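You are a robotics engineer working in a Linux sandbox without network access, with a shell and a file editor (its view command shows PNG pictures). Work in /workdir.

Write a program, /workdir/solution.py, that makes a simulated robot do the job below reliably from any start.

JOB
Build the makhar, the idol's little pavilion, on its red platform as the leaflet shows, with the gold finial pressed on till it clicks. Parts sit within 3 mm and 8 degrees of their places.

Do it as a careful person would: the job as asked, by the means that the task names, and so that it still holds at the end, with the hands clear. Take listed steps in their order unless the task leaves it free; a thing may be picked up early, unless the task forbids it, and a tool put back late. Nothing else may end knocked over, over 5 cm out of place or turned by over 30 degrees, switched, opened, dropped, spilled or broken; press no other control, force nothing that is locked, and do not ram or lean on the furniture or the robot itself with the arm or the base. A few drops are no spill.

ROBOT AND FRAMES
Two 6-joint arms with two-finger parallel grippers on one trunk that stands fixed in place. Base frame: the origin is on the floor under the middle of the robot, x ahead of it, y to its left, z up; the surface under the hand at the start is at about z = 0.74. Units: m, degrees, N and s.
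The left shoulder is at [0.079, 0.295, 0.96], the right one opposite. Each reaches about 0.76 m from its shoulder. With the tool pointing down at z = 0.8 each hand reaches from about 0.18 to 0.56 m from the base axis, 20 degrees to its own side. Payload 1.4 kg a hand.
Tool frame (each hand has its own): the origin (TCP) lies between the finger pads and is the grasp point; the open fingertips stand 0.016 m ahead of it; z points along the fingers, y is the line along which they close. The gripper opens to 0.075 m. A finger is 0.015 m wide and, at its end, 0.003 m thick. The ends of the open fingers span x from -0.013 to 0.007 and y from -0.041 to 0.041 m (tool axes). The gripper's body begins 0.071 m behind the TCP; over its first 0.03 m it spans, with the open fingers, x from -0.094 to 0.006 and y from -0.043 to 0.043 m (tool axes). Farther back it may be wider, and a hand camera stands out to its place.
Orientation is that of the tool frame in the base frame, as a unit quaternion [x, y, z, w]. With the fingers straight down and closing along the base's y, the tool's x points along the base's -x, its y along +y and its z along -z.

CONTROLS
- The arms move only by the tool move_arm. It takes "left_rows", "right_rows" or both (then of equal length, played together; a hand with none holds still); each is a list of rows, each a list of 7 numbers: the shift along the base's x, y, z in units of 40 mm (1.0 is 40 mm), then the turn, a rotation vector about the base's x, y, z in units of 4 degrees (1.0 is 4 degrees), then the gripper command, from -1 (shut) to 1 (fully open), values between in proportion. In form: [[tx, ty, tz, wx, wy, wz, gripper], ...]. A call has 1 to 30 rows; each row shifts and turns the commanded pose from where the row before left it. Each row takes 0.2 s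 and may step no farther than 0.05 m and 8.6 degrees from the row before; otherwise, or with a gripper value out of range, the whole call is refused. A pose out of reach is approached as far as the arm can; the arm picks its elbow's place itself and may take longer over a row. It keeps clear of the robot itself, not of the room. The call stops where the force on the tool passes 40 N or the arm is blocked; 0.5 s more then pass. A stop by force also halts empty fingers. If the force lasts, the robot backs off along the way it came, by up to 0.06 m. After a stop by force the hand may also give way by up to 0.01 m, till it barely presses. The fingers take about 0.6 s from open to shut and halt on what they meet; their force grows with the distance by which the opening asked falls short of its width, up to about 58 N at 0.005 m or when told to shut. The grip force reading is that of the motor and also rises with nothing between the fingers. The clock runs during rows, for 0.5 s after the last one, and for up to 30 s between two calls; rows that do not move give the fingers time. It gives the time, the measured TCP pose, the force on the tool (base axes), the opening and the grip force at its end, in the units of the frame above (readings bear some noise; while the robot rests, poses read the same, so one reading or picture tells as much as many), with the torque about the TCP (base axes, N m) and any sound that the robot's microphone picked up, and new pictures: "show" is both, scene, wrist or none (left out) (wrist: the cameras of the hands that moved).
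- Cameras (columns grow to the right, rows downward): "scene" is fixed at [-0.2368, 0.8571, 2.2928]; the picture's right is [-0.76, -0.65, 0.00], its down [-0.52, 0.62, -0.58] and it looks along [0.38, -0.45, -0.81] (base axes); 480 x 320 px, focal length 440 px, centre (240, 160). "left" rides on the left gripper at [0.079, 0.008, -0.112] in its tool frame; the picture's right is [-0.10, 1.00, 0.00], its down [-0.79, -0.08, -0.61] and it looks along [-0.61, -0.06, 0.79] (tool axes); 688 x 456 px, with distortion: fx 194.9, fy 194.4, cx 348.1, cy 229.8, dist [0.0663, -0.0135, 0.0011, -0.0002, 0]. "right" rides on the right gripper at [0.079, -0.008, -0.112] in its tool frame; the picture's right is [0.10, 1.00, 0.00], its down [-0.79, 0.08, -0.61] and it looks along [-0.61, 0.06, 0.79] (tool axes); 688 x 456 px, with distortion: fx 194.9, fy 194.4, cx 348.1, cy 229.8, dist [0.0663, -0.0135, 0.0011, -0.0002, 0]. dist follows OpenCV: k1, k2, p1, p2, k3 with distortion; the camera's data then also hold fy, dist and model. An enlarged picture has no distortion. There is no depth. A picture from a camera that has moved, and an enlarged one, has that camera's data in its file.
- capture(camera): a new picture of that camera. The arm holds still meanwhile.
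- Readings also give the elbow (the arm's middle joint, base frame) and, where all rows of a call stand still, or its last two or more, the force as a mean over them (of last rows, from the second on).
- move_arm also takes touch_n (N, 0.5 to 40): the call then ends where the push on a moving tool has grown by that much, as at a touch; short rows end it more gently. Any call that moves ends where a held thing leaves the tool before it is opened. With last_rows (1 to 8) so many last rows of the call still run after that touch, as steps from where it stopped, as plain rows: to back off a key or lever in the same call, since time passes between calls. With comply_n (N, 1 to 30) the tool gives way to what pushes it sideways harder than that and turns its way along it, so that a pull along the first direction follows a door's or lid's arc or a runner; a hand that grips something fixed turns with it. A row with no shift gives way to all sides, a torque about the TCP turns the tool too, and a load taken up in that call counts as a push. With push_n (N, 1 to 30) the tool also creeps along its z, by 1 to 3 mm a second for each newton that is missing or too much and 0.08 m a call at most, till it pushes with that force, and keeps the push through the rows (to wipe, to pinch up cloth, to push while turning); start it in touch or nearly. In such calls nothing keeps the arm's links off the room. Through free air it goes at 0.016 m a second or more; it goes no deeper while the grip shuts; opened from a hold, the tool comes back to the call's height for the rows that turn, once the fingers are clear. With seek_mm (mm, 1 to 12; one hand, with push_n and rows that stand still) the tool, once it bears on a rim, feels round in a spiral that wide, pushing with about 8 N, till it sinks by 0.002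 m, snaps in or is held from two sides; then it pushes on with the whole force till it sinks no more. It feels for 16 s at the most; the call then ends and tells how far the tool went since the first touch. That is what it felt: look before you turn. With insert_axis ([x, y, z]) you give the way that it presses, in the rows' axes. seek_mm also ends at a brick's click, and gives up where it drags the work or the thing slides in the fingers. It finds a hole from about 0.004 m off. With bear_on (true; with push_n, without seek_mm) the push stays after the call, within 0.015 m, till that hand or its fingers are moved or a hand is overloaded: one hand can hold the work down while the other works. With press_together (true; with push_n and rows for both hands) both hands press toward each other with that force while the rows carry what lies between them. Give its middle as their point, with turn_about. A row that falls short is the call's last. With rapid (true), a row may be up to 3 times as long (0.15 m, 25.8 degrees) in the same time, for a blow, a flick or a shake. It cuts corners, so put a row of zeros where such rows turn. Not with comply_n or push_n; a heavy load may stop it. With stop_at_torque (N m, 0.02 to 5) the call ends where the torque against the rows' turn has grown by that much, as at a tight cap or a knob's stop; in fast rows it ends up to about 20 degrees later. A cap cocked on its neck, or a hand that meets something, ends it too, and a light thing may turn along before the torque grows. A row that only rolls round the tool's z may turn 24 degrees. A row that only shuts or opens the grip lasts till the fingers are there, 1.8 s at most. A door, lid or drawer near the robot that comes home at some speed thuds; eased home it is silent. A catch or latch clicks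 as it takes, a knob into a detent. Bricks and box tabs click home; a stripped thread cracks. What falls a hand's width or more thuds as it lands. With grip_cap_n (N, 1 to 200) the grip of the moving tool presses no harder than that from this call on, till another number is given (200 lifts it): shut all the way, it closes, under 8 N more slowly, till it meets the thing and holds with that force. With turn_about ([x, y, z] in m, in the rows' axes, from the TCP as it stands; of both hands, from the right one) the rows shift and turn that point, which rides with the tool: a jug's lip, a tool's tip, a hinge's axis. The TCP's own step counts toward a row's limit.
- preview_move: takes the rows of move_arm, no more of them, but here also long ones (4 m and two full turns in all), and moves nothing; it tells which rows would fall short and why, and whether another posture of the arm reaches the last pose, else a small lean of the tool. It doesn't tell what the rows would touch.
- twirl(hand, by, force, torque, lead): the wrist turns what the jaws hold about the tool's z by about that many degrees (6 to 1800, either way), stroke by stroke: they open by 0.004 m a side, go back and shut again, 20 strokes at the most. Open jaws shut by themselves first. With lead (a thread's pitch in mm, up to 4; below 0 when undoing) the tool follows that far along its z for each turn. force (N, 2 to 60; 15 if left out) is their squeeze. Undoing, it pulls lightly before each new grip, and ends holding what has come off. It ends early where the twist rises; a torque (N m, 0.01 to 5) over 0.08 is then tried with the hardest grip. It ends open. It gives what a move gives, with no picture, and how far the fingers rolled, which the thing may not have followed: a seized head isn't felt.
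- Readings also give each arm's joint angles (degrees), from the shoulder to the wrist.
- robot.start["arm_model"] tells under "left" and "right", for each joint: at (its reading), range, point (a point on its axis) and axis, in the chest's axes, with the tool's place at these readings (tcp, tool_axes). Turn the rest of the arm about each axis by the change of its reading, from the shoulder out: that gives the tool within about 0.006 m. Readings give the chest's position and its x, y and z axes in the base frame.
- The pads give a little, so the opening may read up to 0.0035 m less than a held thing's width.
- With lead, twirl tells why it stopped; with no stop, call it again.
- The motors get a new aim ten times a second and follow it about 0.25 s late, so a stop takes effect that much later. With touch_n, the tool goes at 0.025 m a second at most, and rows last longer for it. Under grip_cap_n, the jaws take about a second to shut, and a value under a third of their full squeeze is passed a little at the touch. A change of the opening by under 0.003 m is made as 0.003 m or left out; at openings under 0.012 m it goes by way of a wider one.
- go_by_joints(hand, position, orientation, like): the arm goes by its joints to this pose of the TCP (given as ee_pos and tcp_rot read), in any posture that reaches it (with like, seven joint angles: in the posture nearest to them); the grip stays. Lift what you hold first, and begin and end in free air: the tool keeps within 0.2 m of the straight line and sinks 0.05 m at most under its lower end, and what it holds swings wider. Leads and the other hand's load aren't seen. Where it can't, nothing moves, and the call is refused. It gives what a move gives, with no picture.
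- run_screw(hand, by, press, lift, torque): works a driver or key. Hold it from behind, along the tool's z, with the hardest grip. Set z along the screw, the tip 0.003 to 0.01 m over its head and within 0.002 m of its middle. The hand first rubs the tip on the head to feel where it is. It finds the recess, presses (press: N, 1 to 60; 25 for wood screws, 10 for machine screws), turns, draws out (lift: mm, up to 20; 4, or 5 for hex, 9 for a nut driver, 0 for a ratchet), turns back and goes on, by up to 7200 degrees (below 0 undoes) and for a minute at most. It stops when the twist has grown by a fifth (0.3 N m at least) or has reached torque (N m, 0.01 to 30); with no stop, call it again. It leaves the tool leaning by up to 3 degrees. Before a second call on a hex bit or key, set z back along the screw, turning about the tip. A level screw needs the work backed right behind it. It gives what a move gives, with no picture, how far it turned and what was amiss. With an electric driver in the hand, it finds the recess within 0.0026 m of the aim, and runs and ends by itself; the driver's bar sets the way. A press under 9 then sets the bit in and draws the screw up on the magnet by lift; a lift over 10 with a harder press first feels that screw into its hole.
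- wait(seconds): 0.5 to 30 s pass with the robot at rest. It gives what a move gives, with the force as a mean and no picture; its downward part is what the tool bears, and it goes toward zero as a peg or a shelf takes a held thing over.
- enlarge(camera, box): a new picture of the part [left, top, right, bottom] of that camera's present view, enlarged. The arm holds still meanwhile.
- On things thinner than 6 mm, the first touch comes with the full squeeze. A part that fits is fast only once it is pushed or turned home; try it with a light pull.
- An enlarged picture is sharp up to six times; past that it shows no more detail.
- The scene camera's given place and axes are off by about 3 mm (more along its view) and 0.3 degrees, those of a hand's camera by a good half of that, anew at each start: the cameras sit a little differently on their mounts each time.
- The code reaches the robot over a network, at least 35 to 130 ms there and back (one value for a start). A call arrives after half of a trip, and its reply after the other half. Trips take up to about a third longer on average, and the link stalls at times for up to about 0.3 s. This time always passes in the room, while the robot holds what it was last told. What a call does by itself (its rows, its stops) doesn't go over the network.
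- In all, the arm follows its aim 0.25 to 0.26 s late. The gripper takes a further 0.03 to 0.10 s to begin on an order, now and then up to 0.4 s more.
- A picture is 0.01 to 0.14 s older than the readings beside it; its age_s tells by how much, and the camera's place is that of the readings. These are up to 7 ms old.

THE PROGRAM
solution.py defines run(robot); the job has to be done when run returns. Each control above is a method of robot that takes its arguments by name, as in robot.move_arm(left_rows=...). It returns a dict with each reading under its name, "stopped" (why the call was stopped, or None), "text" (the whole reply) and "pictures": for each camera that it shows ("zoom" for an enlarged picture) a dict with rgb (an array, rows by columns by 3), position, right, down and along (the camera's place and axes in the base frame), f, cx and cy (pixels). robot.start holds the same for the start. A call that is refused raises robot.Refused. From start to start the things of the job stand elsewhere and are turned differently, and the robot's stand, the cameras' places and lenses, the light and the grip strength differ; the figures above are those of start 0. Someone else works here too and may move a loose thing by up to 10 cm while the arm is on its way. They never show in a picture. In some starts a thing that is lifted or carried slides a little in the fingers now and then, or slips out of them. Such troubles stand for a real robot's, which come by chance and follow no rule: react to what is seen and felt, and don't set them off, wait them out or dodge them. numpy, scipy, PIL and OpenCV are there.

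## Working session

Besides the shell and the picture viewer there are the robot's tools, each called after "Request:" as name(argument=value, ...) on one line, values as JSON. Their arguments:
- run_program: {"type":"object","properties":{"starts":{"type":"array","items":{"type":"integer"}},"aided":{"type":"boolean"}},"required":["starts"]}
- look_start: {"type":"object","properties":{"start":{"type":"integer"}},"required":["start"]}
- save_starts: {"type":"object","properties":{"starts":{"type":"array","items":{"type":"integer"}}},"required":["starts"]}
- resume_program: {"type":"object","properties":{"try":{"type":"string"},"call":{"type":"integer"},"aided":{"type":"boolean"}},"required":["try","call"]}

Start 0 reads:
time_s: 0.0
left_ee_pos: [0.3302, 0.2148, 0.9857]
left_tcp_rot: [0.002, 1.0, -0.008, 0.003]
left_ft_force: [0.1, 1.0, 0.7]
left_torque: [0.01, -0.02, -0.01]
left_width: 0.0751
left_finger_force: 0.1
left_joint angles: [14.8, 11.3, 0.0, 90.9, 77.4, 89.2, 14.6]
left_elbow: [0.1291, 0.282, 1.2191]
right_ee_pos: [0.2775, -0.4442, 1.0256]
right_tcp_rot: [0.002, 1.0, -0.005, -0.001]
right_ft_force: [-0.1, 0.9, 0.4]
right_torque: [0.02, 0.02, -0.01]
right_width: 0.0751
right_finger_force: 0.0
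right_joint angles: [-28.6, 6.3, 0.0, 87.5, 85.9, 90.5, -28.4]
right_elbow: [0.1031, -0.323, 1.2221]
chest position: [-0.0002, 0.0001, 0.9599]
chest axes: [[1.0, 0.0, 0.0], [0.0, 1.0, 0.0], [0.0, 0.0, 1.0]]
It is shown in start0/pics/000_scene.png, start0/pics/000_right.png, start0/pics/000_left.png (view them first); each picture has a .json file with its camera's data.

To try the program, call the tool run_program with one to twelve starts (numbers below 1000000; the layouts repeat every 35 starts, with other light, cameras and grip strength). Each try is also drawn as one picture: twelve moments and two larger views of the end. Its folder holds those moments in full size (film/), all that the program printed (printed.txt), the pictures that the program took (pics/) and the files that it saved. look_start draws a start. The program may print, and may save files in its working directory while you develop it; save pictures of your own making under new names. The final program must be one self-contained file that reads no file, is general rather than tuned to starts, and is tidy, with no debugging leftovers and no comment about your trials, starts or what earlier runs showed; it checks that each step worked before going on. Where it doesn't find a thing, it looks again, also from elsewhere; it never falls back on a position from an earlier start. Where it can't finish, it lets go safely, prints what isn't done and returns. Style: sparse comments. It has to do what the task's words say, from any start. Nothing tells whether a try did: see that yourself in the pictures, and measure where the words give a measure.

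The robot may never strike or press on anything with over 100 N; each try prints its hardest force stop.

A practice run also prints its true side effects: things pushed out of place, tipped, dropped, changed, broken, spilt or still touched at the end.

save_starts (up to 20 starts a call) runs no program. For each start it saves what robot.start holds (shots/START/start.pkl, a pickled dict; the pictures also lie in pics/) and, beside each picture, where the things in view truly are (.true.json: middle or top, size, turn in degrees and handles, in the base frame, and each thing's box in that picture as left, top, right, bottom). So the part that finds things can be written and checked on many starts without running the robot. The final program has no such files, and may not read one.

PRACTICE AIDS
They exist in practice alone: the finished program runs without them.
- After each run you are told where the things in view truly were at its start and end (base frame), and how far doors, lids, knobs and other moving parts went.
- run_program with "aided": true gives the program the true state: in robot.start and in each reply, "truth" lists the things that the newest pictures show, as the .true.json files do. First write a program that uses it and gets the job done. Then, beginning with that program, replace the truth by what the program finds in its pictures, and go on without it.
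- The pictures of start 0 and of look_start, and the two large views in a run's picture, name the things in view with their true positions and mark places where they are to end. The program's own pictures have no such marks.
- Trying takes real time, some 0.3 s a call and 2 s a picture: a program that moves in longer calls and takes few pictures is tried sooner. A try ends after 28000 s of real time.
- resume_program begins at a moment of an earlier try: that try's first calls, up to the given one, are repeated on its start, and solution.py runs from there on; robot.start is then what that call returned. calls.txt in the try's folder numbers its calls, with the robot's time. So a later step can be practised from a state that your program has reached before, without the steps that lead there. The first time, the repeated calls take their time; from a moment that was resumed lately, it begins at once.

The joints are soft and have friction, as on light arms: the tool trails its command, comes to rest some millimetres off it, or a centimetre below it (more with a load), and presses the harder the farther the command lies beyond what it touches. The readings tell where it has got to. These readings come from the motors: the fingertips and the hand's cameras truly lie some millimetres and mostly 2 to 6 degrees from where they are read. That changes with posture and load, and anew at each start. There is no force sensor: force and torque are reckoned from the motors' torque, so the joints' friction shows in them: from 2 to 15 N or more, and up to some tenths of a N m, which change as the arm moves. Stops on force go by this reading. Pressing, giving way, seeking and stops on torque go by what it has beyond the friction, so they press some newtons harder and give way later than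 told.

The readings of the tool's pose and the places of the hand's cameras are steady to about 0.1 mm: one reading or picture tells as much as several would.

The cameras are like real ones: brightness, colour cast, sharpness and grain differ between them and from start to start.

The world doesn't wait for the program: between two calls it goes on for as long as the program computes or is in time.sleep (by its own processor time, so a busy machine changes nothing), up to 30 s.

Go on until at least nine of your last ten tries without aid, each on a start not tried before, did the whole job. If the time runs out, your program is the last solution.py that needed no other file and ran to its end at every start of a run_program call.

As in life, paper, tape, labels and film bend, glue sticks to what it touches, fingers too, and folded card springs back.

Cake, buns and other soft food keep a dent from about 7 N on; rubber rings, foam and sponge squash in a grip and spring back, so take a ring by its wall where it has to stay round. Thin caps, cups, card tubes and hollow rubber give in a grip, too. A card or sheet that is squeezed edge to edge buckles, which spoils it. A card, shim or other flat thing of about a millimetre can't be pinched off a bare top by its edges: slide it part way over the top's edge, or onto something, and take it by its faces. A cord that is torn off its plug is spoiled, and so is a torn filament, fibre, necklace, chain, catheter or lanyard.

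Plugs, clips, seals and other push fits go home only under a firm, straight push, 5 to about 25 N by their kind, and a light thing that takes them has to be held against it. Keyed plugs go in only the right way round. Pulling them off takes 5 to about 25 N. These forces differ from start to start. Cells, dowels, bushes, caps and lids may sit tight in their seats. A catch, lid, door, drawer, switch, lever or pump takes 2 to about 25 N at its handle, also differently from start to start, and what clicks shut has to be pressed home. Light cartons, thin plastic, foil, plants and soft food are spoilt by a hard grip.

```bash
cd /workdir && ls -laR . | head -50 && cat start0/pics/*.json; nproc; free -g; python3 -c "import cv2, scipy, numpy; print(cv2.__version__, scipy.__version__, numpy.__version__)"
```

```text
.:
total 16
drwxr-xr-x  4 agent agent 4096 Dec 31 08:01 .
drwxr-xr-x 22 root  root  4096 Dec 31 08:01 ..
drwxr-xr-x  2 agent agent 4096 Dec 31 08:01 pics
drwxr-xr-x  3 agent agent 4096 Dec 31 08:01 start0

./pics:
total 8
drwxr-xr-x 2 agent agent 4096 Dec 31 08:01 .
drwxr-xr-x 4 agent agent 4096 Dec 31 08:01 ..

./start0:
total 12
drwxr-xr-x 3 agent agent 4096 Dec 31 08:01 .
drwxr-xr-x 4 agent agent 4096 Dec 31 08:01 ..
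drwxr-xr-x 2 agent agent 4096 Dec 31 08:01 pics

./start0/pics:
total 1024
drwxr-xr-x 2 agent agent   4096 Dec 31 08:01 .
drwxr-xr-x 3 agent agent   4096 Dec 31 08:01 ..
-rw-r--r-- 1 agent agent    275 Jan  1  1970 000_left.json
-rw-r--r-- 1 agent agent 413694 Jan  1  1970 000_left.png
-rw-r--r-- 1 agent agent    275 Jan  1  1970 000_right.json
-rw-r--r-- 1 agent agent 353621 Jan  1  1970 000_right.png
-rw-r--r-- 1 agent agent    200 Jan  1  1970 000_scene.json
-rw-r--r-- 1 agent agent 255686 Jan  1  1970 000_scene.png
{"position": [0.2501, 0.2245, 1.098], "right": [0.1005, 0.9948, -0.0152], "down": [0.7838, -0.0697, 0.617], "along": [0.6128, -0.074, -0.7868], "f": 194.9, "cx": 348.1, "cy": 229.8, "fy": 194.4, "dist": [0.0663, -0.0135, 0.0011, -0.0002, 0], "model": "radial", "age_s": 0.03}{"position": [0.1989, -0.4501, 1.1371], "right": [-0.094, 0.9955, -0.0105], "down": [0.788, 0.0808, 0.6104], "along": [0.6086, 0.0491, -0.792], "f": 194.9, "cx": 348.1, "cy": 229.8, "fy": 194.4, "dist": [0.0663, -0.0135, 0.0011, -0.0002, 0], "model": "radial", "age_s": 0.05}{"position": [-0.2368, 0.8571, 2.2928], "right": [-0.7639, -0.6454, 0.0], "down": [-0.5236, 0.6197, -0.5847], "along": [0.3773, -0.4466, -0.8113], "f": 439.6, "cx": 240.0, "cy": 160.0, "age_s": 0.111}2
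               total        used        free      shared  buff/cache   available
Mem:               3           0           3           0           0           3
Swap:              0           0           0
4.12.0 1.16.1 2.3.5
```

View /workdir/start0/pics/000_scene.png

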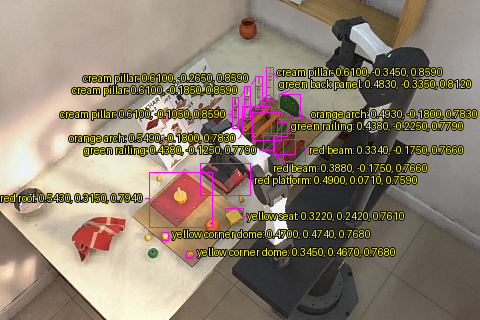

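View /workdir/start0/pics/000_right.png

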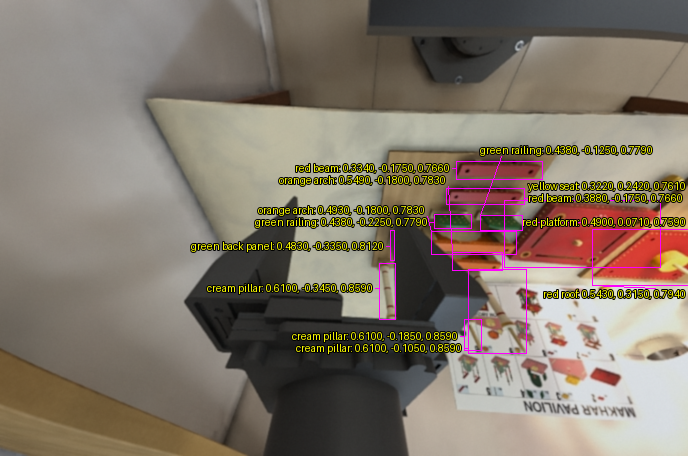

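View /workdir/start0/pics/000_left.png

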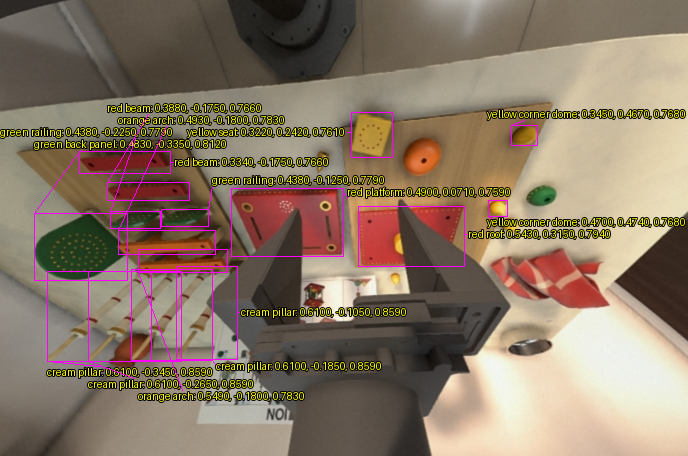

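Request:
save_starts(starts=[0,1,2,3,4,5,6,7,8,9,10,11,12,13,14,15,16,17,18,19])

```text
shots/0: start.pkl, pics/000_scene.true.json, pics/000_right.true.json, pics/000_left.true.json
shots/1: start.pkl, pics/000_scene.true.json, pics/000_right.true.json, pics/000_left.true.json
shots/2: start.pkl, pics/000_scene.true.json, pics/000_right.true.json, pics/000_left.true.json
shots/3: start.pkl, pics/000_scene.true.json, pics/000_right.true.json, pics/000_left.true.json
shots/4: start.pkl, pics/000_scene.true.json, pics/000_right.true.json, pics/000_left.true.json
shots/5: start.pkl, pics/000_scene.true.json, pics/000_right.true.json, pics/000_left.true.json
shots/6: start.pkl, pics/000_scene.true.json, pics/000_right.true.json, pics/000_left.true.json
shots/7: start.pkl, pics/000_scene.true.json, pics/000_right.true.json, pics/000_left.true.json
shots/8: start.pkl, pics/000_scene.true.json, pics/000_right.true.json, pics/000_left.true.json
shots/9: start.pkl, pics/000_scene.true.json, pics/000_right.true.json, pics/000_left.true.json
shots/10: start.pkl, pics/000_scene.true.json, pics/000_right.true.json, pics/000_left.true.json
shots/11: start.pkl, pics/000_scene.true.json, pics/000_right.true.json, pics/000_left.true.json
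shots/12: start.pkl, pics/000_scene.true.json, pics/000_right.true.json, pics/000_left.true.json
shots/13: start.pkl, pics/000_scene.true.json, pics/000_right.true.json, pics/000_left.true.json
shots/14: start.pkl, pics/000_scene.true.json, pics/000_right.true.json, pics/000_left.true.json
shots/15: start.pkl, pics/000_scene.true.json, pics/000_right.true.json, pics/000_left.true.json
shots/16: start.pkl, pics/000_scene.true.json, pics/000_right.true.json, pics/000_left.true.json
shots/17: start.pkl, pics/000_scene.true.json, pics/000_right.true.json, pics/000_left.true.json
shots/18: start.pkl, pics/000_scene.true.json, pics/000_right.true.json, pics/000_left.true.json
shots/19: start.pkl, pics/000_scene.true.json, pics/000_right.true.json, pics/000_left.true.json
```

```bash
cd /workdir && ls -la shots/0 shots/0/pics && cat shots/0/pics/000_left.true.json && echo && cat shots/0/pics/000_scene.true.json && python3 -c "
import pickle
d=pickle.load(open('shots/0/start.pkl','rb'))
for k,v in d.items():
    if k=='pictures':
        for c,p in v.items():
            print(c,{a:(b if a!='rgb' else b.shape) for a,b in p.items()})
    else: print(k,repr(v))
"
```

```text
shots/0:
total 2308
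drwxr-xr-x  3 agent agent    4096 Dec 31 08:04 .
drwxr-xr-x 22 agent agent    4096 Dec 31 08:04 ..
drwxr-xr-x  2 agent agent    4096 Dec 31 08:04 pics
-rw-r--r--  1 agent agent 2348028 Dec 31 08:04 start.pkl

shots/0/pics:
total 1004
drwxr-xr-x 2 agent agent   4096 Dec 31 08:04 .
drwxr-xr-x 3 agent agent   4096 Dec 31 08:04 ..
-rw-r--r-- 1 agent agent    275 Jan  1  1970 000_left.json
-rw-r--r-- 1 agent agent 399157 Jan  1  1970 000_left.png
-rw-r--r-- 1 agent agent   2802 Jan  1  1970 000_left.true.json
-rw-r--r-- 1 agent agent    275 Jan  1  1970 000_right.json
-rw-r--r-- 1 agent agent 347740 Jan  1  1970 000_right.png
-rw-r--r-- 1 agent agent   2719 Jan  1  1970 000_right.true.json
-rw-r--r-- 1 agent agent    200 Jan  1  1970 000_scene.json
-rw-r--r-- 1 agent agent 242720 Jan  1  1970 000_scene.png
-rw-r--r-- 1 agent agent   2801 Jan  1  1970 000_scene.true.json
{"time_s": 0.0, "things": [{"name": "red platform", "centre": [0.49, 0.071, 0.759], "size": [0.204, 0.16, 0.038], "yaw": -92.0, "tilt": 0, "foot_top_z": [0.74, 0.778], "box": [231, 188, 343, 256]}, {"name": "yellow seat", "centre": [0.322, 0.242, 0.761], "size": [0.052, 0.052, 0.018], "yaw": -16.0, "tilt": 0, "foot_top_z": [0.752, 0.77], "box": [351, 112, 392, 157]}, {"name": "green back panel", "centre": [0.483, -0.335, 0.812], "size": [0.108, 0.006, 0.12], "yaw": 0.0, "tilt": 0, "foot_top_z": [0.752, 0.872], "box": [34, 213, 127, 280]}, {"name": "green railing", "centre": [0.438, -0.125, 0.779], "size": [0.064, 0.006, 0.054], "yaw": -90.0, "tilt": 0, "foot_top_z": [0.752, 0.806], "box": [161, 209, 208, 226]}, {"name": "green railing", "centre": [0.438, -0.225, 0.779], "size": [0.064, 0.006, 0.054], "yaw": -90.0, "tilt": 0, "foot_top_z": [0.752, 0.806], "box": [110, 211, 160, 228]}, {"name": "cream pillar", "centre":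 [0.61, -0.345, 0.859], "size": [0.026, 0.026, 0.211], "yaw": -90.0, "tilt": 0, "foot_top_z": [0.754, 0.965], "box": [47, 271, 151, 361]}, {"name": "cream pillar", "centre": [0.61, -0.265, 0.859], "size": [0.026, 0.026, 0.211], "yaw": -90.0, "tilt": 0, "foot_top_z": [0.754, 0.965], "box": [88, 271, 181, 361]}, {"name": "cream pillar", "centre": [0.61, -0.185, 0.859], "size": [0.026, 0.026, 0.211], "yaw": -90.0, "tilt": 0, "foot_top_z": [0.754, 0.965], "box": [131, 269, 212, 360]}, {"name": "cream pillar", "centre": [0.61, -0.105, 0.859], "size": [0.026, 0.026, 0.211], "yaw": -90.0, "tilt": 0, "foot_top_z": [0.754, 0.965], "box": [176, 266, 237, 359]}, {"name": "red beam", "centre": [0.334, -0.175, 0.766], "size": [0.136, 0.022, 0.012], "yaw": -90.0, "tilt": 0, "foot_top_z": [0.76, 0.772], "box": [79, 151, 170, 173]}, {"name": "orange arch", "centre": [0.493, -0.18, 0.783], "size": [0.184, 0.022, 0.053], "yaw": -90.0, "tilt": 0, "foot_top_z": [0.757, 0.81], "box": [118, 230, 215, 254]}, {"name": "red beam", "centre": [0.388, -0.175, 0.766], "size": [0.136, 0.022, 0.012], "yaw": -90.0, "tilt": 0, "foot_top_z": [0.76, 0.772], "box": [107, 182, 189, 200]}, {"name": "orange arch", "centre": [0.549, -0.18, 0.783], "size": [0.184, 0.022, 0.053], "yaw": -90.0, "tilt": 0, "foot_top_z": [0.757, 0.81], "box": [138, 249, 227, 272]}, {"name": "red roof", "centre": [0.543, 0.315, 0.794], "size": [0.204, 0.158, 0.084], "yaw": -90.0, "tilt": 0, "foot_top_z": [0.752, 0.836], "box": [358, 206, 464, 266]}, {"name": "yellow corner dome", "centre": [0.345, 0.467, 0.768], "size": [0.024, 0.024, 0.032], "yaw": 77.0, "tilt": 0, "foot_top_z": [0.752, 0.784], "box": [511, 125, 537, 145]}, {"name": "yellow corner dome", "centre": [0.47, 0.474, 0.768], "size": [0.024, 0.024, 0.032], "yaw": -78.0, "tilt":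 0, "foot_top_z": [0.752, 0.784], "box": [488, 200, 507, 216]}]}
{"time_s": 0.0, "things": [{"name": "red platform", "centre": [0.49, 0.071, 0.759], "size": [0.204, 0.16, 0.038], "yaw": -92.0, "tilt": 0, "foot_top_z": [0.74, 0.778], "box": [200, 163, 250, 195]}, {"name": "yellow seat", "centre": [0.322, 0.242, 0.761], "size": [0.052, 0.052, 0.018], "yaw": -16.0, "tilt": 0, "foot_top_z": [0.752, 0.77], "box": [225, 208, 243, 225]}, {"name": "green back panel", "centre": [0.483, -0.335, 0.812], "size": [0.108, 0.006, 0.12], "yaw": 0.0, "tilt": 0, "foot_top_z": [0.752, 0.872], "box": [279, 94, 300, 119]}, {"name": "green railing", "centre": [0.438, -0.125, 0.779], "size": [0.064, 0.006, 0.054], "yaw": -90.0, "tilt": 0, "foot_top_z": [0.752, 0.806], "box": [263, 135, 274, 150]}, {"name": "green railing", "centre": [0.438, -0.225, 0.779], "size": [0.064, 0.006, 0.054], "yaw": -90.0, "tilt": 0, "foot_top_z": [0.752, 0.806], "box": [277, 122, 287, 136]}, {"name": "cream pillar", "centre": [0.61, -0.345, 0.859], "size": [0.026, 0.026, 0.211], "yaw": -90.0, "tilt": 0, "foot_top_z": [0.754, 0.965], "box": [266, 67, 273, 100]}, {"name": "cream pillar", "centre": [0.61, -0.265, 0.859], "size": [0.026, 0.026, 0.211], "yaw": -90.0, "tilt": 0, "foot_top_z": [0.754, 0.965], "box": [255, 76, 262, 109]}, {"name": "cream pillar", "centre": [0.61, -0.185, 0.859], "size": [0.026, 0.026, 0.211], "yaw": -90.0, "tilt": 0, "foot_top_z": [0.754, 0.965], "box": [244, 86, 250, 119]}, {"name": "cream pillar", "centre": [0.61, -0.105, 0.859], "size": [0.026, 0.026, 0.211], "yaw": -90.0, "tilt": 0, "foot_top_z": [0.754, 0.965], "box": [232, 97, 238, 128]}, {"name": "red beam", "centre": [0.334, -0.175, 0.766], "size": [0.136, 0.022, 0.012], "yaw": -90.0, "tilt": 0, "foot_top_z": [0.76, 0.772], "box":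 [283, 139, 305, 161]}, {"name": "orange arch", "centre": [0.493, -0.18, 0.783], "size": [0.184, 0.022, 0.053], "yaw": -90.0, "tilt": 0, "foot_top_z": [0.757, 0.81], "box": [252, 112, 281, 140]}, {"name": "red beam", "centre": [0.388, -0.175, 0.766], "size": [0.136, 0.022, 0.012], "yaw": -90.0, "tilt": 0, "foot_top_z": [0.76, 0.772], "box": [273, 133, 295, 154]}, {"name": "orange arch", "centre": [0.549, -0.18, 0.783], "size": [0.184, 0.022, 0.053], "yaw": -90.0, "tilt": 0, "foot_top_z": [0.757, 0.81], "box": [242, 106, 271, 133]}, {"name": "red roof", "centre": [0.543, 0.315, 0.794], "size": [0.204, 0.158, 0.084], "yaw": -90.0, "tilt": 0, "foot_top_z": [0.752, 0.836], "box": [149, 172, 212, 227]}, {"name": "yellow corner dome", "centre": [0.345, 0.467, 0.768], "size": [0.024, 0.024, 0.032], "yaw": 77.0, "tilt": 0, "foot_top_z": [0.752, 0.784], "box": [186, 251, 193, 258]}, {"name": "yellow corner dome", "centre": [0.47, 0.474, 0.768], "size": [0.024, 0.024, 0.032], "yaw": -78.0, "tilt": 0, "foot_top_z": [0.752, 0.784], "box": [161, 232, 168, 240]}]}stopped None
text 'time_s: 0.0\nleft_ee_pos: [0.3302, 0.2148, 0.9857]\nleft_tcp_rot: [0.002, 1.0, -0.008, 0.003]\nleft_ft_force: [0.1, 1.0, 0.7]\nleft_torque: [0.01, -0.02, -0.01]\nleft_width: 0.0751\nleft_finger_force: 0.1\nleft_joint angles: [14.8, 11.3, 0.0, 90.9, 77.4, 89.2, 14.6]\nleft_elbow: [0.1291, 0.282, 1.2191]\nright_ee_pos: [0.2775, -0.4442, 1.0256]\nright_tcp_rot: [0.002, 1.0, -0.005, -0.001]\nright_ft_force: [-0.1, 0.9, 0.4]\nright_torque: [0.02, 0.02, -0.01]\nright_width: 0.0751\nright_finger_force: 0.0\nright_joint angles: [-28.6, 6.3, 0.0, 87.5, 85.9, 90.5, -28.4]\nright_elbow: [0.1031, -0.323, 1.2221]\nchest position: [-0.0002, 0.0001, 0.9599]\nchest axes: [[1.0, 0.0, 0.0], [0.0, 1.0, 0.0], [0.0, 0.0, 1.0]]'
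time_s 0.0
left_ee_pos [0.3302, 0.2148, 0.9857]
left_tcp_rot [0.002, 1.0, -0.008, 0.003]
left_ft_force [0.1, 1.0, 0.7]
left_torque [0.01, -0.02, -0.01]
left_width 0.0751
left_finger_force 0.1
left_joint angles [14.8, 11.3, 0.0, 90.9, 77.4, 89.2, 14.6]
left_elbow [0.1291, 0.282, 1.2191]
right_ee_pos [0.2775, -0.4442, 1.0256]
right_tcp_rot [0.002, 1.0, -0.005, -0.001]
right_ft_force [-0.1, 0.9, 0.4]
right_torque [0.02, 0.02, -0.01]
right_width 0.0751
right_finger_force 0.0
right_joint angles [-28.6, 6.3, 0.0, 87.5, 85.9, 90.5, -28.4]
right_elbow [0.1031, -0.323, 1.2221]
chest position [-0.0002, 0.0001, 0.9599]
chest axes [[1.0, 0.0, 0.0], [0.0, 1.0, 0.0], [0.0, 0.0, 1.0]]
scene {'position': array([-0.2368,  0.8571,  2.2928]), 'right': array([-0.7639, -0.6454,  0.    ]), 'down': array([-0.5236,  0.6197, -0.5847]), 'along': array([ 0.3773, -0.4466, -0.8113]), 'f': 439.6, 'cx': 240.0, 'cy': 160.0, 'age_s': 0.111, 'rgb': (320, 480, 3)}
right {'position': array([ 0.1989, -0.4501,  1.1371]), 'right': array([-0.094 ,  0.9955, -0.0105]), 'down': array([0.788 , 0.0808, 0.6104]), 'along': array([ 0.6086,  0.0491, -0.792 ]), 'f': 194.9, 'cx': 348.1, 'cy': 229.8, 'fy': 194.4, 'dist': array([ 0.0663, -0.0135,  0.0011, -0.0002,  0.    ]), 'model': 'radial', 'age_s': 0.05, 'rgb': (456, 688, 3)}
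left {'position': array([0.2501, 0.2245, 1.098 ]), 'right': array([ 0.1005,  0.9948, -0.0152]), 'down': array([ 0.7838, -0.0697,  0.617 ]), 'along': array([ 0.6128, -0.074 , -0.7868]), 'f': 194.9, 'cx': 348.1, 'cy': 229.8, 'fy': 194.4, 'dist': array([ 0.0663, -0.0135,  0.0011, -0.0002,  0.    ]), 'model': 'radial', 'age_s': 0.03, 'rgb': (456, 688, 3)}
arm_model {'left': {'at': [14.8, 11.25, 0.0, 90.87, 77.4, 89.23, 14.64], 'range': [[-148.0, 173.0], [-88.0, 118.0], [0.0, 0.0], [2.0, 175.0], [-88.0, 88.0], [2.0, 178.0], [-118.0, 118.0]], 'point': [[0.06, 0.3, -0.0409], [0.0793, 0.2949, 0.0], [0.0793, 0.2949, 0.0], [0.1291, 0.2817, 0.2589], [0.3729, 0.2173, 0.2661], [0.4117, 0.2071, 0.1925], [0.3737, 0.2166, 0.1568]], 'axis': [[0.0, 0.0, -1.0], [0.2555, 0.9668, 0.0], [0.0, 0.0, 0.0], [0.2555, 0.9668, 0.0], [0.2555, 0.9668, 0.0], [0.9668, -0.2555, 0.0083], [-0.0046, 0.0152, 0.9999]], 'slides': [False, False, False, False, False, False, False], 'tcp': [0.3303, 0.2148, 0.0256], 'tool_axes': [[-1.0, 0.0028, -0.0046], [0.0029, 0.9999, -0.0151], [0.0046, -0.0152, -0.9999]]}, 'right': {'at': [-28.57, 6.35, 0.0, 87.5, 85.93, 90.53, -28.39], 'range': [[-148.0, 173.0], [-88.0, 118.0], [0.0, 0.0], [2.0, 175.0], [-88.0, 88.0], [2.0, 178.0], [-118.0, 118.0]], 'point': [[0.06, -0.3, -0.0409], [0.0776, -0.3095, 0.0], [0.0776, -0.3095, 0.0], [0.1032, -0.3235, 0.2624], [0.3214, -0.4423, 0.3058], [0.3563, -0.4614, 0.232], [0.3216, -0.4428, 0.1965]], 'axis': [[0.0, 0.0, 1.0], [0.4782, 0.8782, 0.0], [0.0, 0.0, 0.0], [0.4782, 0.8782, 0.0], [0.4782, 0.8782, 0.0], [-0.8782, 0.4782, -0.0038], [-0.001, -0.0099, -1.0]], 'slides': [False, False, False, False, False, False, False], 'tcp': [0.2775, -0.444, 0.0656], 'tool_axes': [[-1.0, 0.0031, 0.001], [0.0031, 0.9999, -0.01], [-0.001, -0.0099, -1.0]]}}
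```

```bash
cd /workdir && python3 -c "
import json
for s in range(20):
    seen={}
    for c in ['scene','left','right']:
        for t in json.load(open(f'shots/{s}/pics/000_{c}.true.json'))['things']:
            seen[(t['name'],tuple(t['centre']))]=t
    print('start',s)
    if s<4:
      for k in sorted(seen):
        t=seen[k]; print('  ',t['name'],t['centre'],t['size'],t['yaw'],t['foot_top_z'],[x for x in t if x not in ('name','centre','size','yaw','tilt','foot_top_z','box')])
    else:
      print([(t['name'],t['centre'][:2],t['yaw']) for k,t in sorted(seen.items()) if t['name'] in ('red platform','red roof','green back panel')])
"
python3 -c "
from PIL import Image
W=Image.new('RGB',(480*4,320*3))
for s in range(12):
    W.paste(Image.open(f'/workdir/shots/{s}/pics/000_scene.png'),((s%4)*480,(s//4)*320))
W.save('/tmp/a.png')
"
```

```text
start 0
   cream pillar [0.61, -0.345, 0.859] [0.026, 0.026, 0.211] -90.0 [0.754, 0.965] []
   cream pillar [0.61, -0.265, 0.859] [0.026, 0.026, 0.211] -90.0 [0.754, 0.965] []
   cream pillar [0.61, -0.185, 0.859] [0.026, 0.026, 0.211] -90.0 [0.754, 0.965] []
   cream pillar [0.61, -0.105, 0.859] [0.026, 0.026, 0.211] -90.0 [0.754, 0.965] []
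   green back panel [0.483, -0.335, 0.812] [0.108, 0.006, 0.12] 0.0 [0.752, 0.872] []
   green railing [0.438, -0.225, 0.779] [0.064, 0.006, 0.054] -90.0 [0.752, 0.806] []
   green railing [0.438, -0.125, 0.779] [0.064, 0.006, 0.054] -90.0 [0.752, 0.806] []
   orange arch [0.493, -0.18, 0.783] [0.184, 0.022, 0.053] -90.0 [0.757, 0.81] []
   orange arch [0.549, -0.18, 0.783] [0.184, 0.022, 0.053] -90.0 [0.757, 0.81] []
   red beam [0.334, -0.175, 0.766] [0.136, 0.022, 0.012] -90.0 [0.76, 0.772] []
   red beam [0.388, -0.175, 0.766] [0.136, 0.022, 0.012] -90.0 [0.76, 0.772] []
   red platform [0.49, 0.071, 0.759] [0.204, 0.16, 0.038] -92.0 [0.74, 0.778] []
   red roof [0.543, 0.315, 0.794] [0.204, 0.158, 0.084] -90.0 [0.752, 0.836] []
   yellow corner dome [0.345, 0.467, 0.768] [0.024, 0.024, 0.032] 77.0 [0.752, 0.784] []
   yellow corner dome [0.47, 0.474, 0.768] [0.024, 0.024, 0.032] -78.0 [0.752, 0.784] []
   yellow seat [0.322, 0.242, 0.761] [0.052, 0.052, 0.018] -16.0 [0.752, 0.77] []
start 1
   cream pillar [0.61, -0.445, 0.859] [0.026, 0.026, 0.211] -90.0 [0.754, 0.965] []
   cream pillar [0.61, -0.365, 0.859] [0.026, 0.026, 0.211] -90.0 [0.754, 0.965] []
   cream pillar [0.61, -0.285, 0.859] [0.026, 0.026, 0.211] -90.0 [0.754, 0.965] []
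   cream pillar [0.61, -0.205, 0.859] [0.026, 0.026, 0.211] -90.0 [0.754, 0.965] []
   green back panel [0.483, -0.435, 0.812] [0.108, 0.006, 0.12] 0.0 [0.752, 0.872] []
   green railing [0.438, -0.325, 0.779] [0.064, 0.006, 0.054] -90.0 [0.752, 0.806] []
   green railing [0.438, -0.225, 0.779] [0.064, 0.006, 0.054] -90.0 [0.752, 0.806] []
   orange arch [0.493, -0.28, 0.783] [0.184, 0.022, 0.053] -90.0 [0.757, 0.81] []
   orange arch [0.549, -0.28, 0.783] [0.184, 0.022, 0.053] -90.0 [0.757, 0.81] []
   red beam [0.334, -0.275, 0.766] [0.136, 0.022, 0.012] -90.0 [0.76, 0.772] []
   red beam [0.388, -0.275, 0.766] [0.136, 0.022, 0.012] -90.0 [0.76, 0.772] []
   red platform [0.545, -0.043, 0.759] [0.204, 0.16, 0.038] -90.0 [0.74, 0.778] []
   red roof [0.543, 0.215, 0.794] [0.204, 0.158, 0.084] -90.0 [0.752, 0.836] []
   yellow corner dome [0.297, 0.422, 0.756] [0.024, 0.024, 0.032] -64.0 [0.74, 0.772] []
   yellow corner dome [0.46, 0.452, 0.756] [0.024, 0.024, 0.032] -25.0 [0.74, 0.772] []
   yellow seat [0.309, 0.131, 0.761] [0.052, 0.052, 0.018] 59.0 [0.752, 0.77] []
start 2
   cream pillar [0.61, -0.395, 0.859] [0.026, 0.026, 0.211] -90.0 [0.754, 0.965] []
   cream pillar [0.61, -0.315, 0.859] [0.026, 0.026, 0.211] -90.0 [0.754, 0.965] []
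   cream pillar [0.61, -0.235, 0.859] [0.026, 0.026, 0.211] -90.0 [0.754, 0.965] []
   cream pillar [0.61, -0.155, 0.859] [0.026, 0.026, 0.211] -90.0 [0.754, 0.965] []
   green back panel [0.483, -0.385, 0.812] [0.108, 0.006, 0.12] 0.0 [0.752, 0.872] []
   green railing [0.438, -0.275, 0.779] [0.064, 0.006, 0.054] -90.0 [0.752, 0.806] []
   green railing [0.438, -0.175, 0.779] [0.064, 0.006, 0.054] -90.0 [0.752, 0.806] []
   orange arch [0.493, -0.23, 0.783] [0.184, 0.022, 0.053] -90.0 [0.757, 0.81] []
   orange arch [0.549, -0.23, 0.783] [0.184, 0.022, 0.053] -90.0 [0.757, 0.81] []
   red beam [0.334, -0.225, 0.766] [0.136, 0.022, 0.012] -90.0 [0.76, 0.772] []
   red beam [0.388, -0.225, 0.766] [0.136, 0.022, 0.012] -90.0 [0.76, 0.772] []
   red platform [0.464, 0.014, 0.759] [0.204, 0.16, 0.038] -102.0 [0.74, 0.778] []
   red roof [0.543, 0.265, 0.794] [0.204, 0.158, 0.084] -90.0 [0.752, 0.836] []
   yellow corner dome [0.314, 0.441, 0.768] [0.024, 0.024, 0.032] -72.0 [0.752, 0.784] []
   yellow corner dome [0.351, 0.5, 0.756] [0.024, 0.024, 0.032] -177.0 [0.74, 0.772] []
   yellow seat [0.301, 0.184, 0.759] [0.052, 0.052, 0.018] 50.0 [0.74, 0.779] []
start 3
   cream pillar [0.61, -0.345, 0.859] [0.026, 0.026, 0.211] -90.0 [0.754, 0.965] []
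   cream pillar [0.61, -0.265, 0.859] [0.026, 0.026, 0.211] -90.0 [0.754, 0.965] []
   cream pillar [0.61, -0.185, 0.859] [0.026, 0.026, 0.211] -90.0 [0.754, 0.965] []
   cream pillar [0.61, -0.105, 0.859] [0.026, 0.026, 0.211] -90.0 [0.754, 0.965] []
   green back panel [0.483, -0.335, 0.812] [0.108, 0.006, 0.12] 0.0 [0.752, 0.872] []
   green railing [0.438, -0.225, 0.779] [0.064, 0.006, 0.054] -90.0 [0.752, 0.806] []
   green railing [0.438, -0.125, 0.779] [0.064, 0.006, 0.054] -90.0 [0.752, 0.806] []
   orange arch [0.493, -0.18, 0.783] [0.184, 0.022, 0.053] -90.0 [0.757, 0.81] []
   orange arch [0.549, -0.18, 0.783] [0.184, 0.022, 0.053] -90.0 [0.757, 0.81] []
   red beam [0.334, -0.175, 0.766] [0.136, 0.022, 0.012] -90.0 [0.76, 0.772] []
   red beam [0.388, -0.175, 0.766] [0.136, 0.022, 0.012] -90.0 [0.76, 0.772] []
   red platform [0.507, 0.05, 0.759] [0.204, 0.16, 0.038] -94.0 [0.74, 0.778] []
   red roof [0.543, 0.315, 0.794] [0.204, 0.158, 0.084] -90.0 [0.752, 0.836] []
   yellow corner dome [0.37, 0.449, 0.768] [0.024, 0.024, 0.032] 33.0 [0.752, 0.784] []
   yellow corner dome [0.423, 0.523, 0.756] [0.024, 0.024, 0.032] -150.0 [0.74, 0.772] []
   yellow seat [0.32, 0.241, 0.761] [0.052, 0.052, 0.018] 140.0 [0.752, 0.77] []
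start 4
[('green back panel', [0.483, -0.485], 0.0), ('red platform', [0.414, -0.079], -87.0), ('red roof', [0.543, 0.165], -90.0)]
start 5
[('green back panel', [0.433, -0.485], 0.0), ('red platform', [0.438, -0.104], -8.0), ('red roof', [0.493, 0.165], -90.0)]
start 6
[('green back panel', [0.483, -0.435], 0.0), ('red platform', [0.46, -0.045], -95.0), ('red roof', [0.543, 0.215], -90.0)]
start 7
[('green back panel', [0.433, -0.485], 0.0), ('red platform', [0.472, -0.083], -86.0), ('red roof', [0.493, 0.165], -90.0)]
start 8
[('green back panel', [0.483, -0.285], 0.0), ('red platform', [0.551, 0.115], -86.0), ('red roof', [0.544, 0.425], -93.0)]
start 9
[('green back panel', [0.533, -0.335], 0.0), ('red platform', [0.482, 0.07], 15.0), ('red roof', [0.593, 0.315], -90.0)]
start 10
[('green back panel', [0.483, -0.435], 0.0), ('red platform', [0.477, -0.043], -91.0), ('red roof', [0.543, 0.215], -90.0)]
start 11
[('green back panel', [0.483, -0.335], 0.0), ('red platform', [0.467, 0.065], 7.0), ('red roof', [0.543, 0.315], -90.0)]
start 12
[('green back panel', [0.533, -0.385], 0.0), ('red platform', [0.47, 0.007], -81.0), ('red roof', [0.593, 0.265], -90.0)]
start 13
[('green back panel', [0.483, -0.335], 0.0), ('red platform', [0.527, 0.056], -88.0), ('red roof', [0.543, 0.315], -90.0)]
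start 14
[('green back panel', [0.483, -0.385], 0.0), ('red platform', [0.508, 0.016], -88.0), ('red roof', [0.543, 0.265], -90.0)]
start 15
[('green back panel', [0.483, -0.385], 0.0), ('red platform', [0.464, -0.003], 13.0), ('red roof', [0.543, 0.265], -90.0)]
start 16
[('green back panel', [0.533, -0.285], 0.0), ('red platform', [0.465, 0.125], -14.0), ('red roof', [0.593, 0.365], -90.0)]
start 17
[('green back panel', [0.433, -0.485], 0.0), ('red platform', [0.462, -0.091], -82.0), ('red roof', [0.493, 0.165], -90.0)]
start 18
[('green back panel', [0.433, -0.485], 0.0), ('red platform', [0.445, -0.107], -91.0), ('red roof', [0.493, 0.165], -90.0)]
start 19
[('green back panel', [0.483, -0.485], 0.0), ('red platform', [0.524, -0.09], -101.0), ('red roof', [0.543, 0.165], -90.0)]
```

View /tmp/a.png

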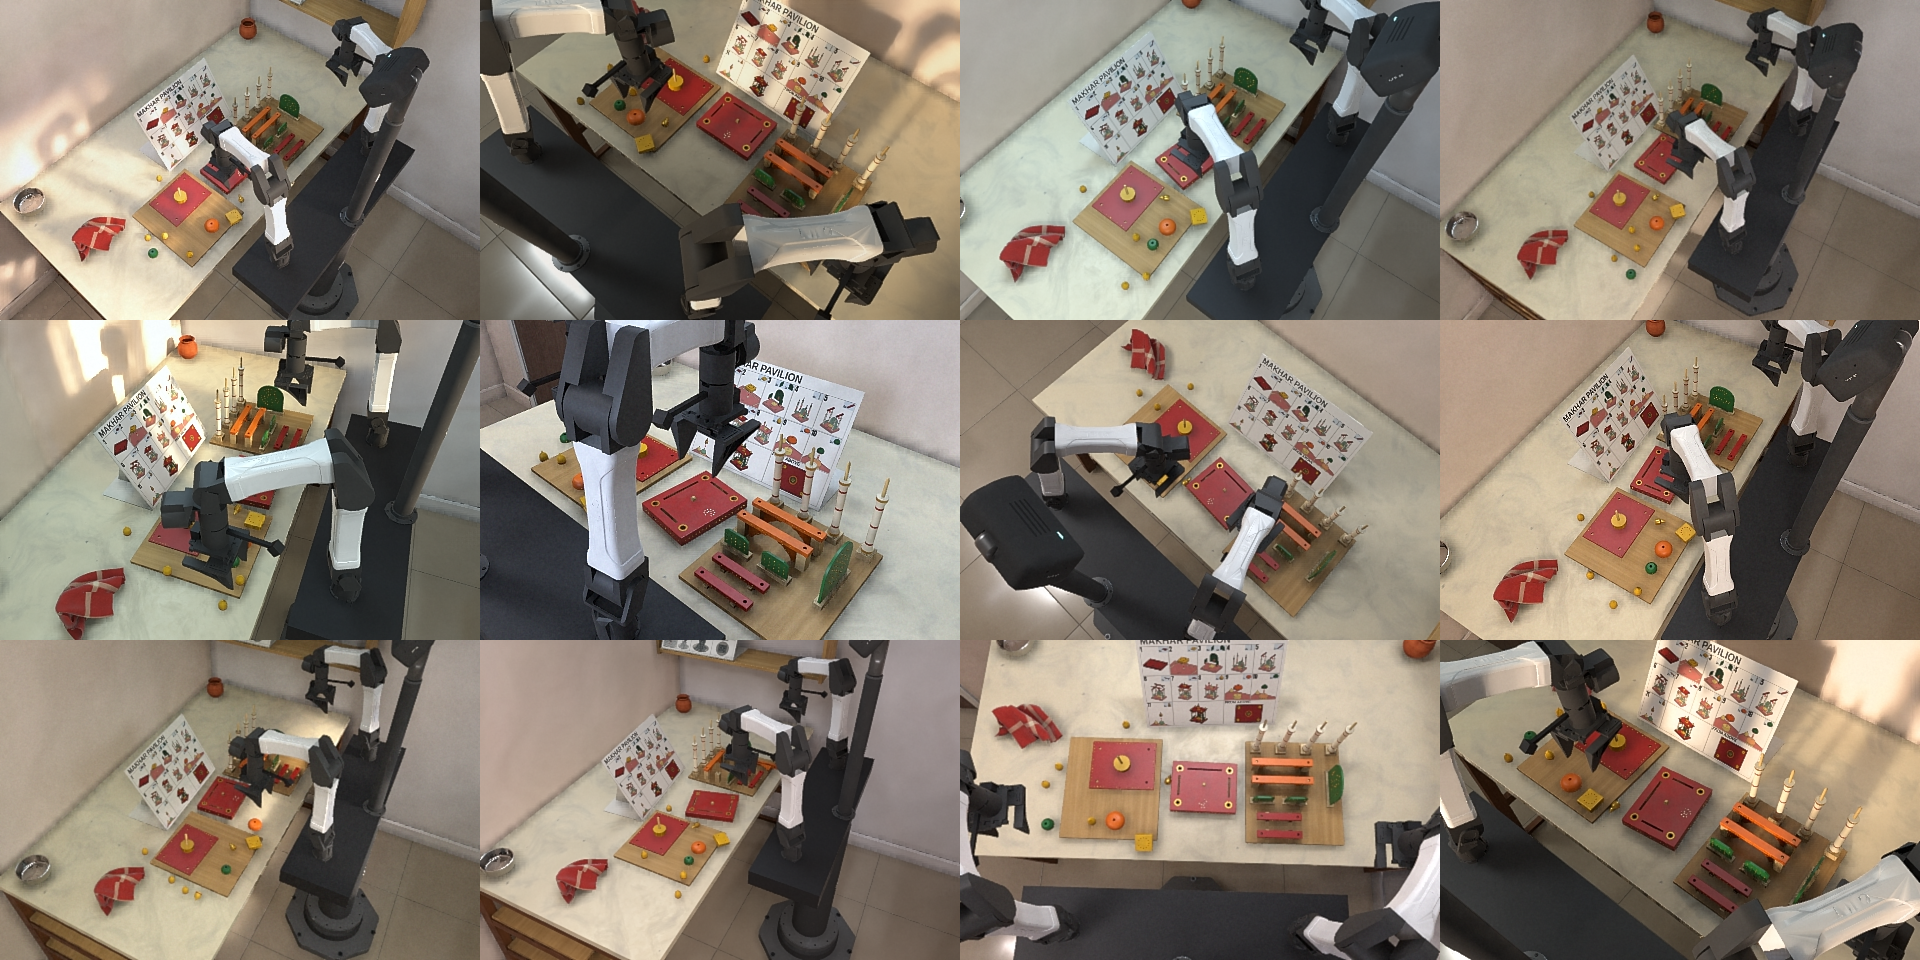

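```bash
cd /workdir && cat > solution.py <<'EOF'
import numpy as np
def run(robot):
    for box in ([135,0,280,95],[135,0,210,50],[205,0,280,50],[135,35,210,90],[205,35,280,90],[185,110,265,180],[255,70,375,210],[50,70,190,220]):
        r = robot.enlarge(camera='scene', box=box)
        print(r['text'], r['pictures']['zoom']['rgb'].shape)
        print({k:v for k,v in r['pictures']['zoom'].items() if k!='rgb'})
        print(r.get('truth'))
EOF
```

```text
(no output)
```

Request:
run_program(starts=[10], aided=true)

```text
start 10: the program ran to its end; ended at 1 s after 8 calls; force stops 0; side effects: none; picture: runs/002_start10/film.png
truly, at the start (base frame, m): red platform middle [0.477, -0.043, 0.759], turned -91.0 degrees; yellow seat middle [0.3, 0.133, 0.758], turned 0.0 degrees; green back panel middle [0.483, -0.435, 0.812], turned 0.0 degrees; green railing middle [0.438, -0.225, 0.779], turned -90.0 degrees; green railing middle [0.438, -0.325, 0.779], turned -90.0 degrees; cream pillar middle [0.61, -0.445, 0.859], turned -90.0 degrees; cream pillar middle [0.61, -0.365, 0.859], turned -90.0 degrees; cream pillar middle [0.61, -0.285, 0.859], turned -90.0 degrees; cream pillar middle [0.61, -0.205, 0.859], turned -90.0 degrees; red beam middle [0.334, -0.275, 0.766], turned -90.0 degrees; orange arch middle [0.493, -0.28, 0.783], turned -90.0 degrees; red beam middle [0.388, -0.275, 0.766], turned -90.0 degrees; orange arch middle [0.549, -0.28, 0.783], turned -90.0 degrees; red roof middle [0.543, 0.215, 0.794], turned -90.0 degrees; yellow corner dome middle [0.535, 0.422, 0.756], turned 157.0 degrees; yellow corner dome middle [0.475, 0.457, 0.756], turned -35.0 degrees
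truly, at the end (base frame, m): red platform middle [0.477, -0.043, 0.759], turned -91.0 degrees; yellow seat middle [0.3, 0.133, 0.758], turned 0.0 degrees; green back panel middle [0.483, -0.435, 0.812], turned 0.0 degrees; green railing middle [0.438, -0.225, 0.779], turned -90.0 degrees; green railing middle [0.438, -0.325, 0.779], turned -90.0 degrees; cream pillar middle [0.61, -0.445, 0.859], turned -90.0 degrees; cream pillar middle [0.61, -0.365, 0.859], turned -90.0 degrees; cream pillar middle [0.61, -0.285, 0.859], turned -90.0 degrees; cream pillar middle [0.61, -0.205, 0.859], turned -90.0 degrees; red beam middle [0.334, -0.275, 0.766], turned -90.0 degrees; orange arch middle [0.493, -0.28, 0.783], turned -90.0 degrees; red beam middle [0.388, -0.275, 0.766], turned -90.0 degrees; orange arch middle [0.549, -0.28, 0.783], turned -90.0 degrees; red roof middle [0.543, 0.215, 0.794], turned -90.0 degrees; yellow corner dome middle [0.535, 0.422, 0.756], turned 157.0 degrees; yellow corner dome middle [0.475, 0.457, 0.756], turned -35.0 degrees
ght': array([ 0.0291, -0.9996,  0.    ]), 'down': array([-0.9728, -0.0283, -0.23  ]), 'along': array([ 0.2299,  0.0067, -0.9732]), 'f': 783.9, 'cx': 496.0, 'cy': 192.0, 'age_s': 0.052}
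[{'name': 'red platform', 'centre': [0.477, -0.043, 0.759], 'size': [0.204, 0.16, 0.038], 'yaw': -91.0, 'tilt': 0, 'foot_top_z': [0.74, 0.778]}, {'name': 'yellow seat', 'centre': [0.3, 0.133, 0.758], 'size': [0.052, 0.052, 0.018], 'yaw': 0.0, 'tilt': 22, 'foot_top_z': [0.74, 0.777]}, {'name': 'green back panel', 'centre': [0.483, -0.435, 0.812], 'size': [0.108, 0.006, 0.12], 'yaw': 0.0, 'tilt': 0, 'foot_top_z': [0.752, 0.872]}, {'name': 'green railing', 'centre': [0.438, -0.225, 0.779], 'size': [0.064, 0.006, 0.054], 'yaw': -90.0, 'tilt': 0, 'foot_top_z': [0.752, 0.806]}, {'name': 'green railing', 'centre': [0.438, -0.325, 0.779], 'size': [0.064, 0.006, 0.054], 'yaw': -90.0, 'tilt': 0, 'foot_top_z': [0.752, 0.806]}, {'name': 'cream pillar', 'centre': [0.61, -0.445, 0.859], 'size': [0.026, 0.026, 0.211], 'yaw': -90.0, 'tilt': 0, 'foot_top_z': [0.754, 0.965]}, {'name': 'cream pillar', 'centre': [0.61, -0.365, 0.859], 'size': [0.026, 0.026, 0.211], 'yaw': -90.0, 'tilt': 0, 'foot_top_z': [0.754, 0.965]}, {'name': 'cream pillar', 'centre': [0.61, -0.285, 0.859], 'size': [0.026, 0.026, 0.211], 'yaw': -90.0, 'tilt': 0, 'foot_top_z': [0.754, 0.965]}, {'name': 'cream pillar', 'centre': [0.61, -0.205, 0.859], 'size': [0.026, 0.026, 0.211], 'yaw': -90.0, 'tilt': 0, 'foot_top_z': [0.754, 0.965]}, {'name': 'red beam', 'centre': [0.334, -0.275, 0.766], 'size': [0.136, 0.022, 0.012], 'yaw': -90.0, 'tilt': 0, 'foot_top_z': [0.76, 0.772]}, {'name': 'orange arch', 'centre': [0.493, -0.28, 0.783], 'size': [0.184, 0.022, 0.053], 'yaw': -90.0, 'tilt': 0, 'foot_top_z': [0.757, 0.81]}, {'name': 'red beam', 'centre': [0.388, -0.275, 0.766], 'size': [0.136, 0.022, 0.012], 'yaw': -90.0, 'tilt': 0, 'foot_top_z': [0.76, 0.772]}, {'name': 'orange arch', 'centre': [0.549, -0.28, 0.783], 'size': [0.184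, 0.022, 0.053], 'yaw': -90.0, 'tilt': 0, 'foot_top_z': [0.757, 0.81]}, {'name': 'red roof', 'centre': [0.543, 0.215, 0.794], 'size': [0.204, 0.158, 0.084], 'yaw': -90.0, 'tilt': 0, 'foot_top_z': [0.752, 0.836]}, {'name': 'yellow corner dome', 'centre': [0.535, 0.422, 0.756], 'size': [0.024, 0.024, 0.032], 'yaw': 157.0, 'tilt': 0, 'foot_top_z': [0.74, 0.772]}, {'name': 'yellow corner dome', 'centre': [0.475, 0.457, 0.756], 'size': [0.024, 0.024, 0.032], 'yaw': -35.0, 'tilt': 0, 'foot_top_z': [0.74, 0.772]}]
```

Request:
save_starts(starts=[20,21,22,23,24,25,26,27,28,29,30,31,32,33,34])

```text
shots/20: start.pkl, pics/000_scene.true.json, pics/000_right.true.json, pics/000_left.true.json
shots/21: start.pkl, pics/000_scene.true.json, pics/000_right.true.json, pics/000_left.true.json
shots/22: start.pkl, pics/000_scene.true.json, pics/000_right.true.json, pics/000_left.true.json
shots/23: start.pkl, pics/000_scene.true.json, pics/000_right.true.json, pics/000_left.true.json
shots/24: start.pkl, pics/000_scene.true.json, pics/000_right.true.json, pics/000_left.true.json
shots/25: start.pkl, pics/000_scene.true.json, pics/000_right.true.json, pics/000_left.true.json
shots/26: start.pkl, pics/000_scene.true.json, pics/000_right.true.json, pics/000_left.true.json
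shots/27: start.pkl, pics/000_scene.true.json, pics/000_right.true.json, pics/000_left.true.json
shots/28: start.pkl, pics/000_scene.true.json, pics/000_right.true.json, pics/000_left.true.json
shots/29: start.pkl, pics/000_scene.true.json, pics/000_right.true.json, pics/000_left.true.json
shots/30: start.pkl, pics/000_scene.true.json, pics/000_right.true.json, pics/000_left.true.json
shots/31: start.pkl, pics/000_scene.true.json, pics/000_right.true.json, pics/000_left.true.json
shots/32: start.pkl, pics/000_scene.true.json, pics/000_right.true.json, pics/000_left.true.json
shots/33: start.pkl, pics/000_scene.true.json, pics/000_right.true.json, pics/000_left.true.json
shots/34: start.pkl, pics/000_scene.true.json, pics/000_right.true.json, pics/000_left.true.json
```

```bash
cd /workdir && ls -R runs | head -60; cat runs/002_start10/calls.txt; head -c 1500 runs/002_start10/printed.txt
```

```text
runs:
002_start10

runs/002_start10:
calls.txt
film
film.png
pics
printed.txt
solution.py

runs/002_start10/film:
00_0s.png
01_0s.png
02_0s.png
03_0s.png
04_0s.png
05_0s.png
06_1s.png
07_1s.png
08_1s.png
09_1s.png
10_1s.png
11_1s.png

runs/002_start10/pics:
000_left.json
000_left.png
000_right.json
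000_right.png
000_scene.json
000_scene.png
001_zoom.json
001_zoom.png
002_zoom.json
002_zoom.png
003_zoom.json
003_zoom.png
004_zoom.json
004_zoom.png
005_zoom.json
005_zoom.png
006_zoom.json
006_zoom.png
007_zoom.json
007_zoom.png
008_zoom.json
008_zoom.png
1 0.1 s enlarge
2 0.2 s enlarge
3 0.3 s enlarge
4 0.5 s enlarge
5 0.6 s enlarge
6 0.7 s enlarge
7 0.8 s enlarge
8 1.0 s enlarge
3.31 times; it has an f, cx and cy of its own (320, 480, 3)
{'position': array([ 0.1702, -0.0444,  1.8662]), 'right': array([ 0.0291, -0.9996,  0.    ]), 'down': array([-0.9728, -0.0283, -0.23  ]), 'along': array([ 0.2299,  0.0067, -0.9732]), 'f': 1216.4, 'cx': 347.6, 'cy': 529.7, 'age_s': 0.092}
[{'name': 'red platform', 'centre': [0.477, -0.043, 0.759], 'size': [0.204, 0.16, 0.038], 'yaw': -91.0, 'tilt': 0, 'foot_top_z': [0.74, 0.778]}, {'name': 'yellow seat', 'centre': [0.3, 0.133, 0.758], 'size': [0.052, 0.052, 0.018], 'yaw': 0.0, 'tilt': 22, 'foot_top_z': [0.74, 0.777]}, {'name': 'green back panel', 'centre': [0.483, -0.435, 0.812], 'size': [0.108, 0.006, 0.12], 'yaw': 0.0, 'tilt': 0, 'foot_top_z': [0.752, 0.872]}, {'name': 'green railing', 'centre': [0.438, -0.225, 0.779], 'size': [0.064, 0.006, 0.054], 'yaw': -90.0, 'tilt': 0, 'foot_top_z': [0.752, 0.806]}, {'name': 'green railing', 'centre': [0.438, -0.325, 0.779], 'size': [0.064, 0.006, 0.054], 'yaw': -90.0, 'tilt': 0, 'foot_top_z': [0.752, 0.806]}, {'name': 'cream pillar', 'centre': [0.61, -0.445, 0.859], 'size': [0.026, 0.026, 0.211], 'yaw': -90.0, 'tilt': 0, 'foot_top_z': [0.754, 0.965]}, {'name': 'cream pillar', 'centre': [0.61, -0.365, 0.859], 'size': [0.026, 0.026, 0.211], 'yaw': -90.0, 'tilt': 0, 'foot_top_z': [0.754, 0.965]}, {'name': 'cream pillar', 'centre': [0.61, -0.285, 0.859], 'size': [0.026, 0.026, 0.211], 'yaw': -90.0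, 'tilt': 0, 'foot_top_z': [0.754, 0.965]}, {'name': 'cream pillar', 'centre': [0.61,
```

```bash
cd /workdir && mkdir -p tools && cat > tools/mont.py <<'EOF'
import sys
from PIL import Image, ImageDraw
out, cols, scale = sys.argv[1], int(sys.argv[2]), float(sys.argv[3])
fs = sys.argv[4:]
ims = [Image.open(f).convert('RGB') for f in fs]
ims = [i.resize((int(i.width*scale), int(i.height*scale)), Image.LANCZOS) for i in ims]
w = max(i.width for i in ims); h = max(i.height for i in ims)
rows = (len(ims)+cols-1)//cols
W = Image.new('RGB', (w*cols, h*rows))
for k,i in enumerate(ims):
    ImageDraw.Draw(i).text((3,3), '/'.join(fs[k].split('/')[-3:]), fill=(0,255,255))
    W.paste(i, ((k%cols)*w, (k//cols)*h))
W.save(out)
EOF
python3 tools/mont.py /tmp/a.png 2 2 runs/002_start10/pics/00[2-5]_zoom.png; python3 tools/mont.py /tmp/b.png 2 2 runs/002_start10/pics/00[1678]_zoom.png
```

```text
(no output)
```

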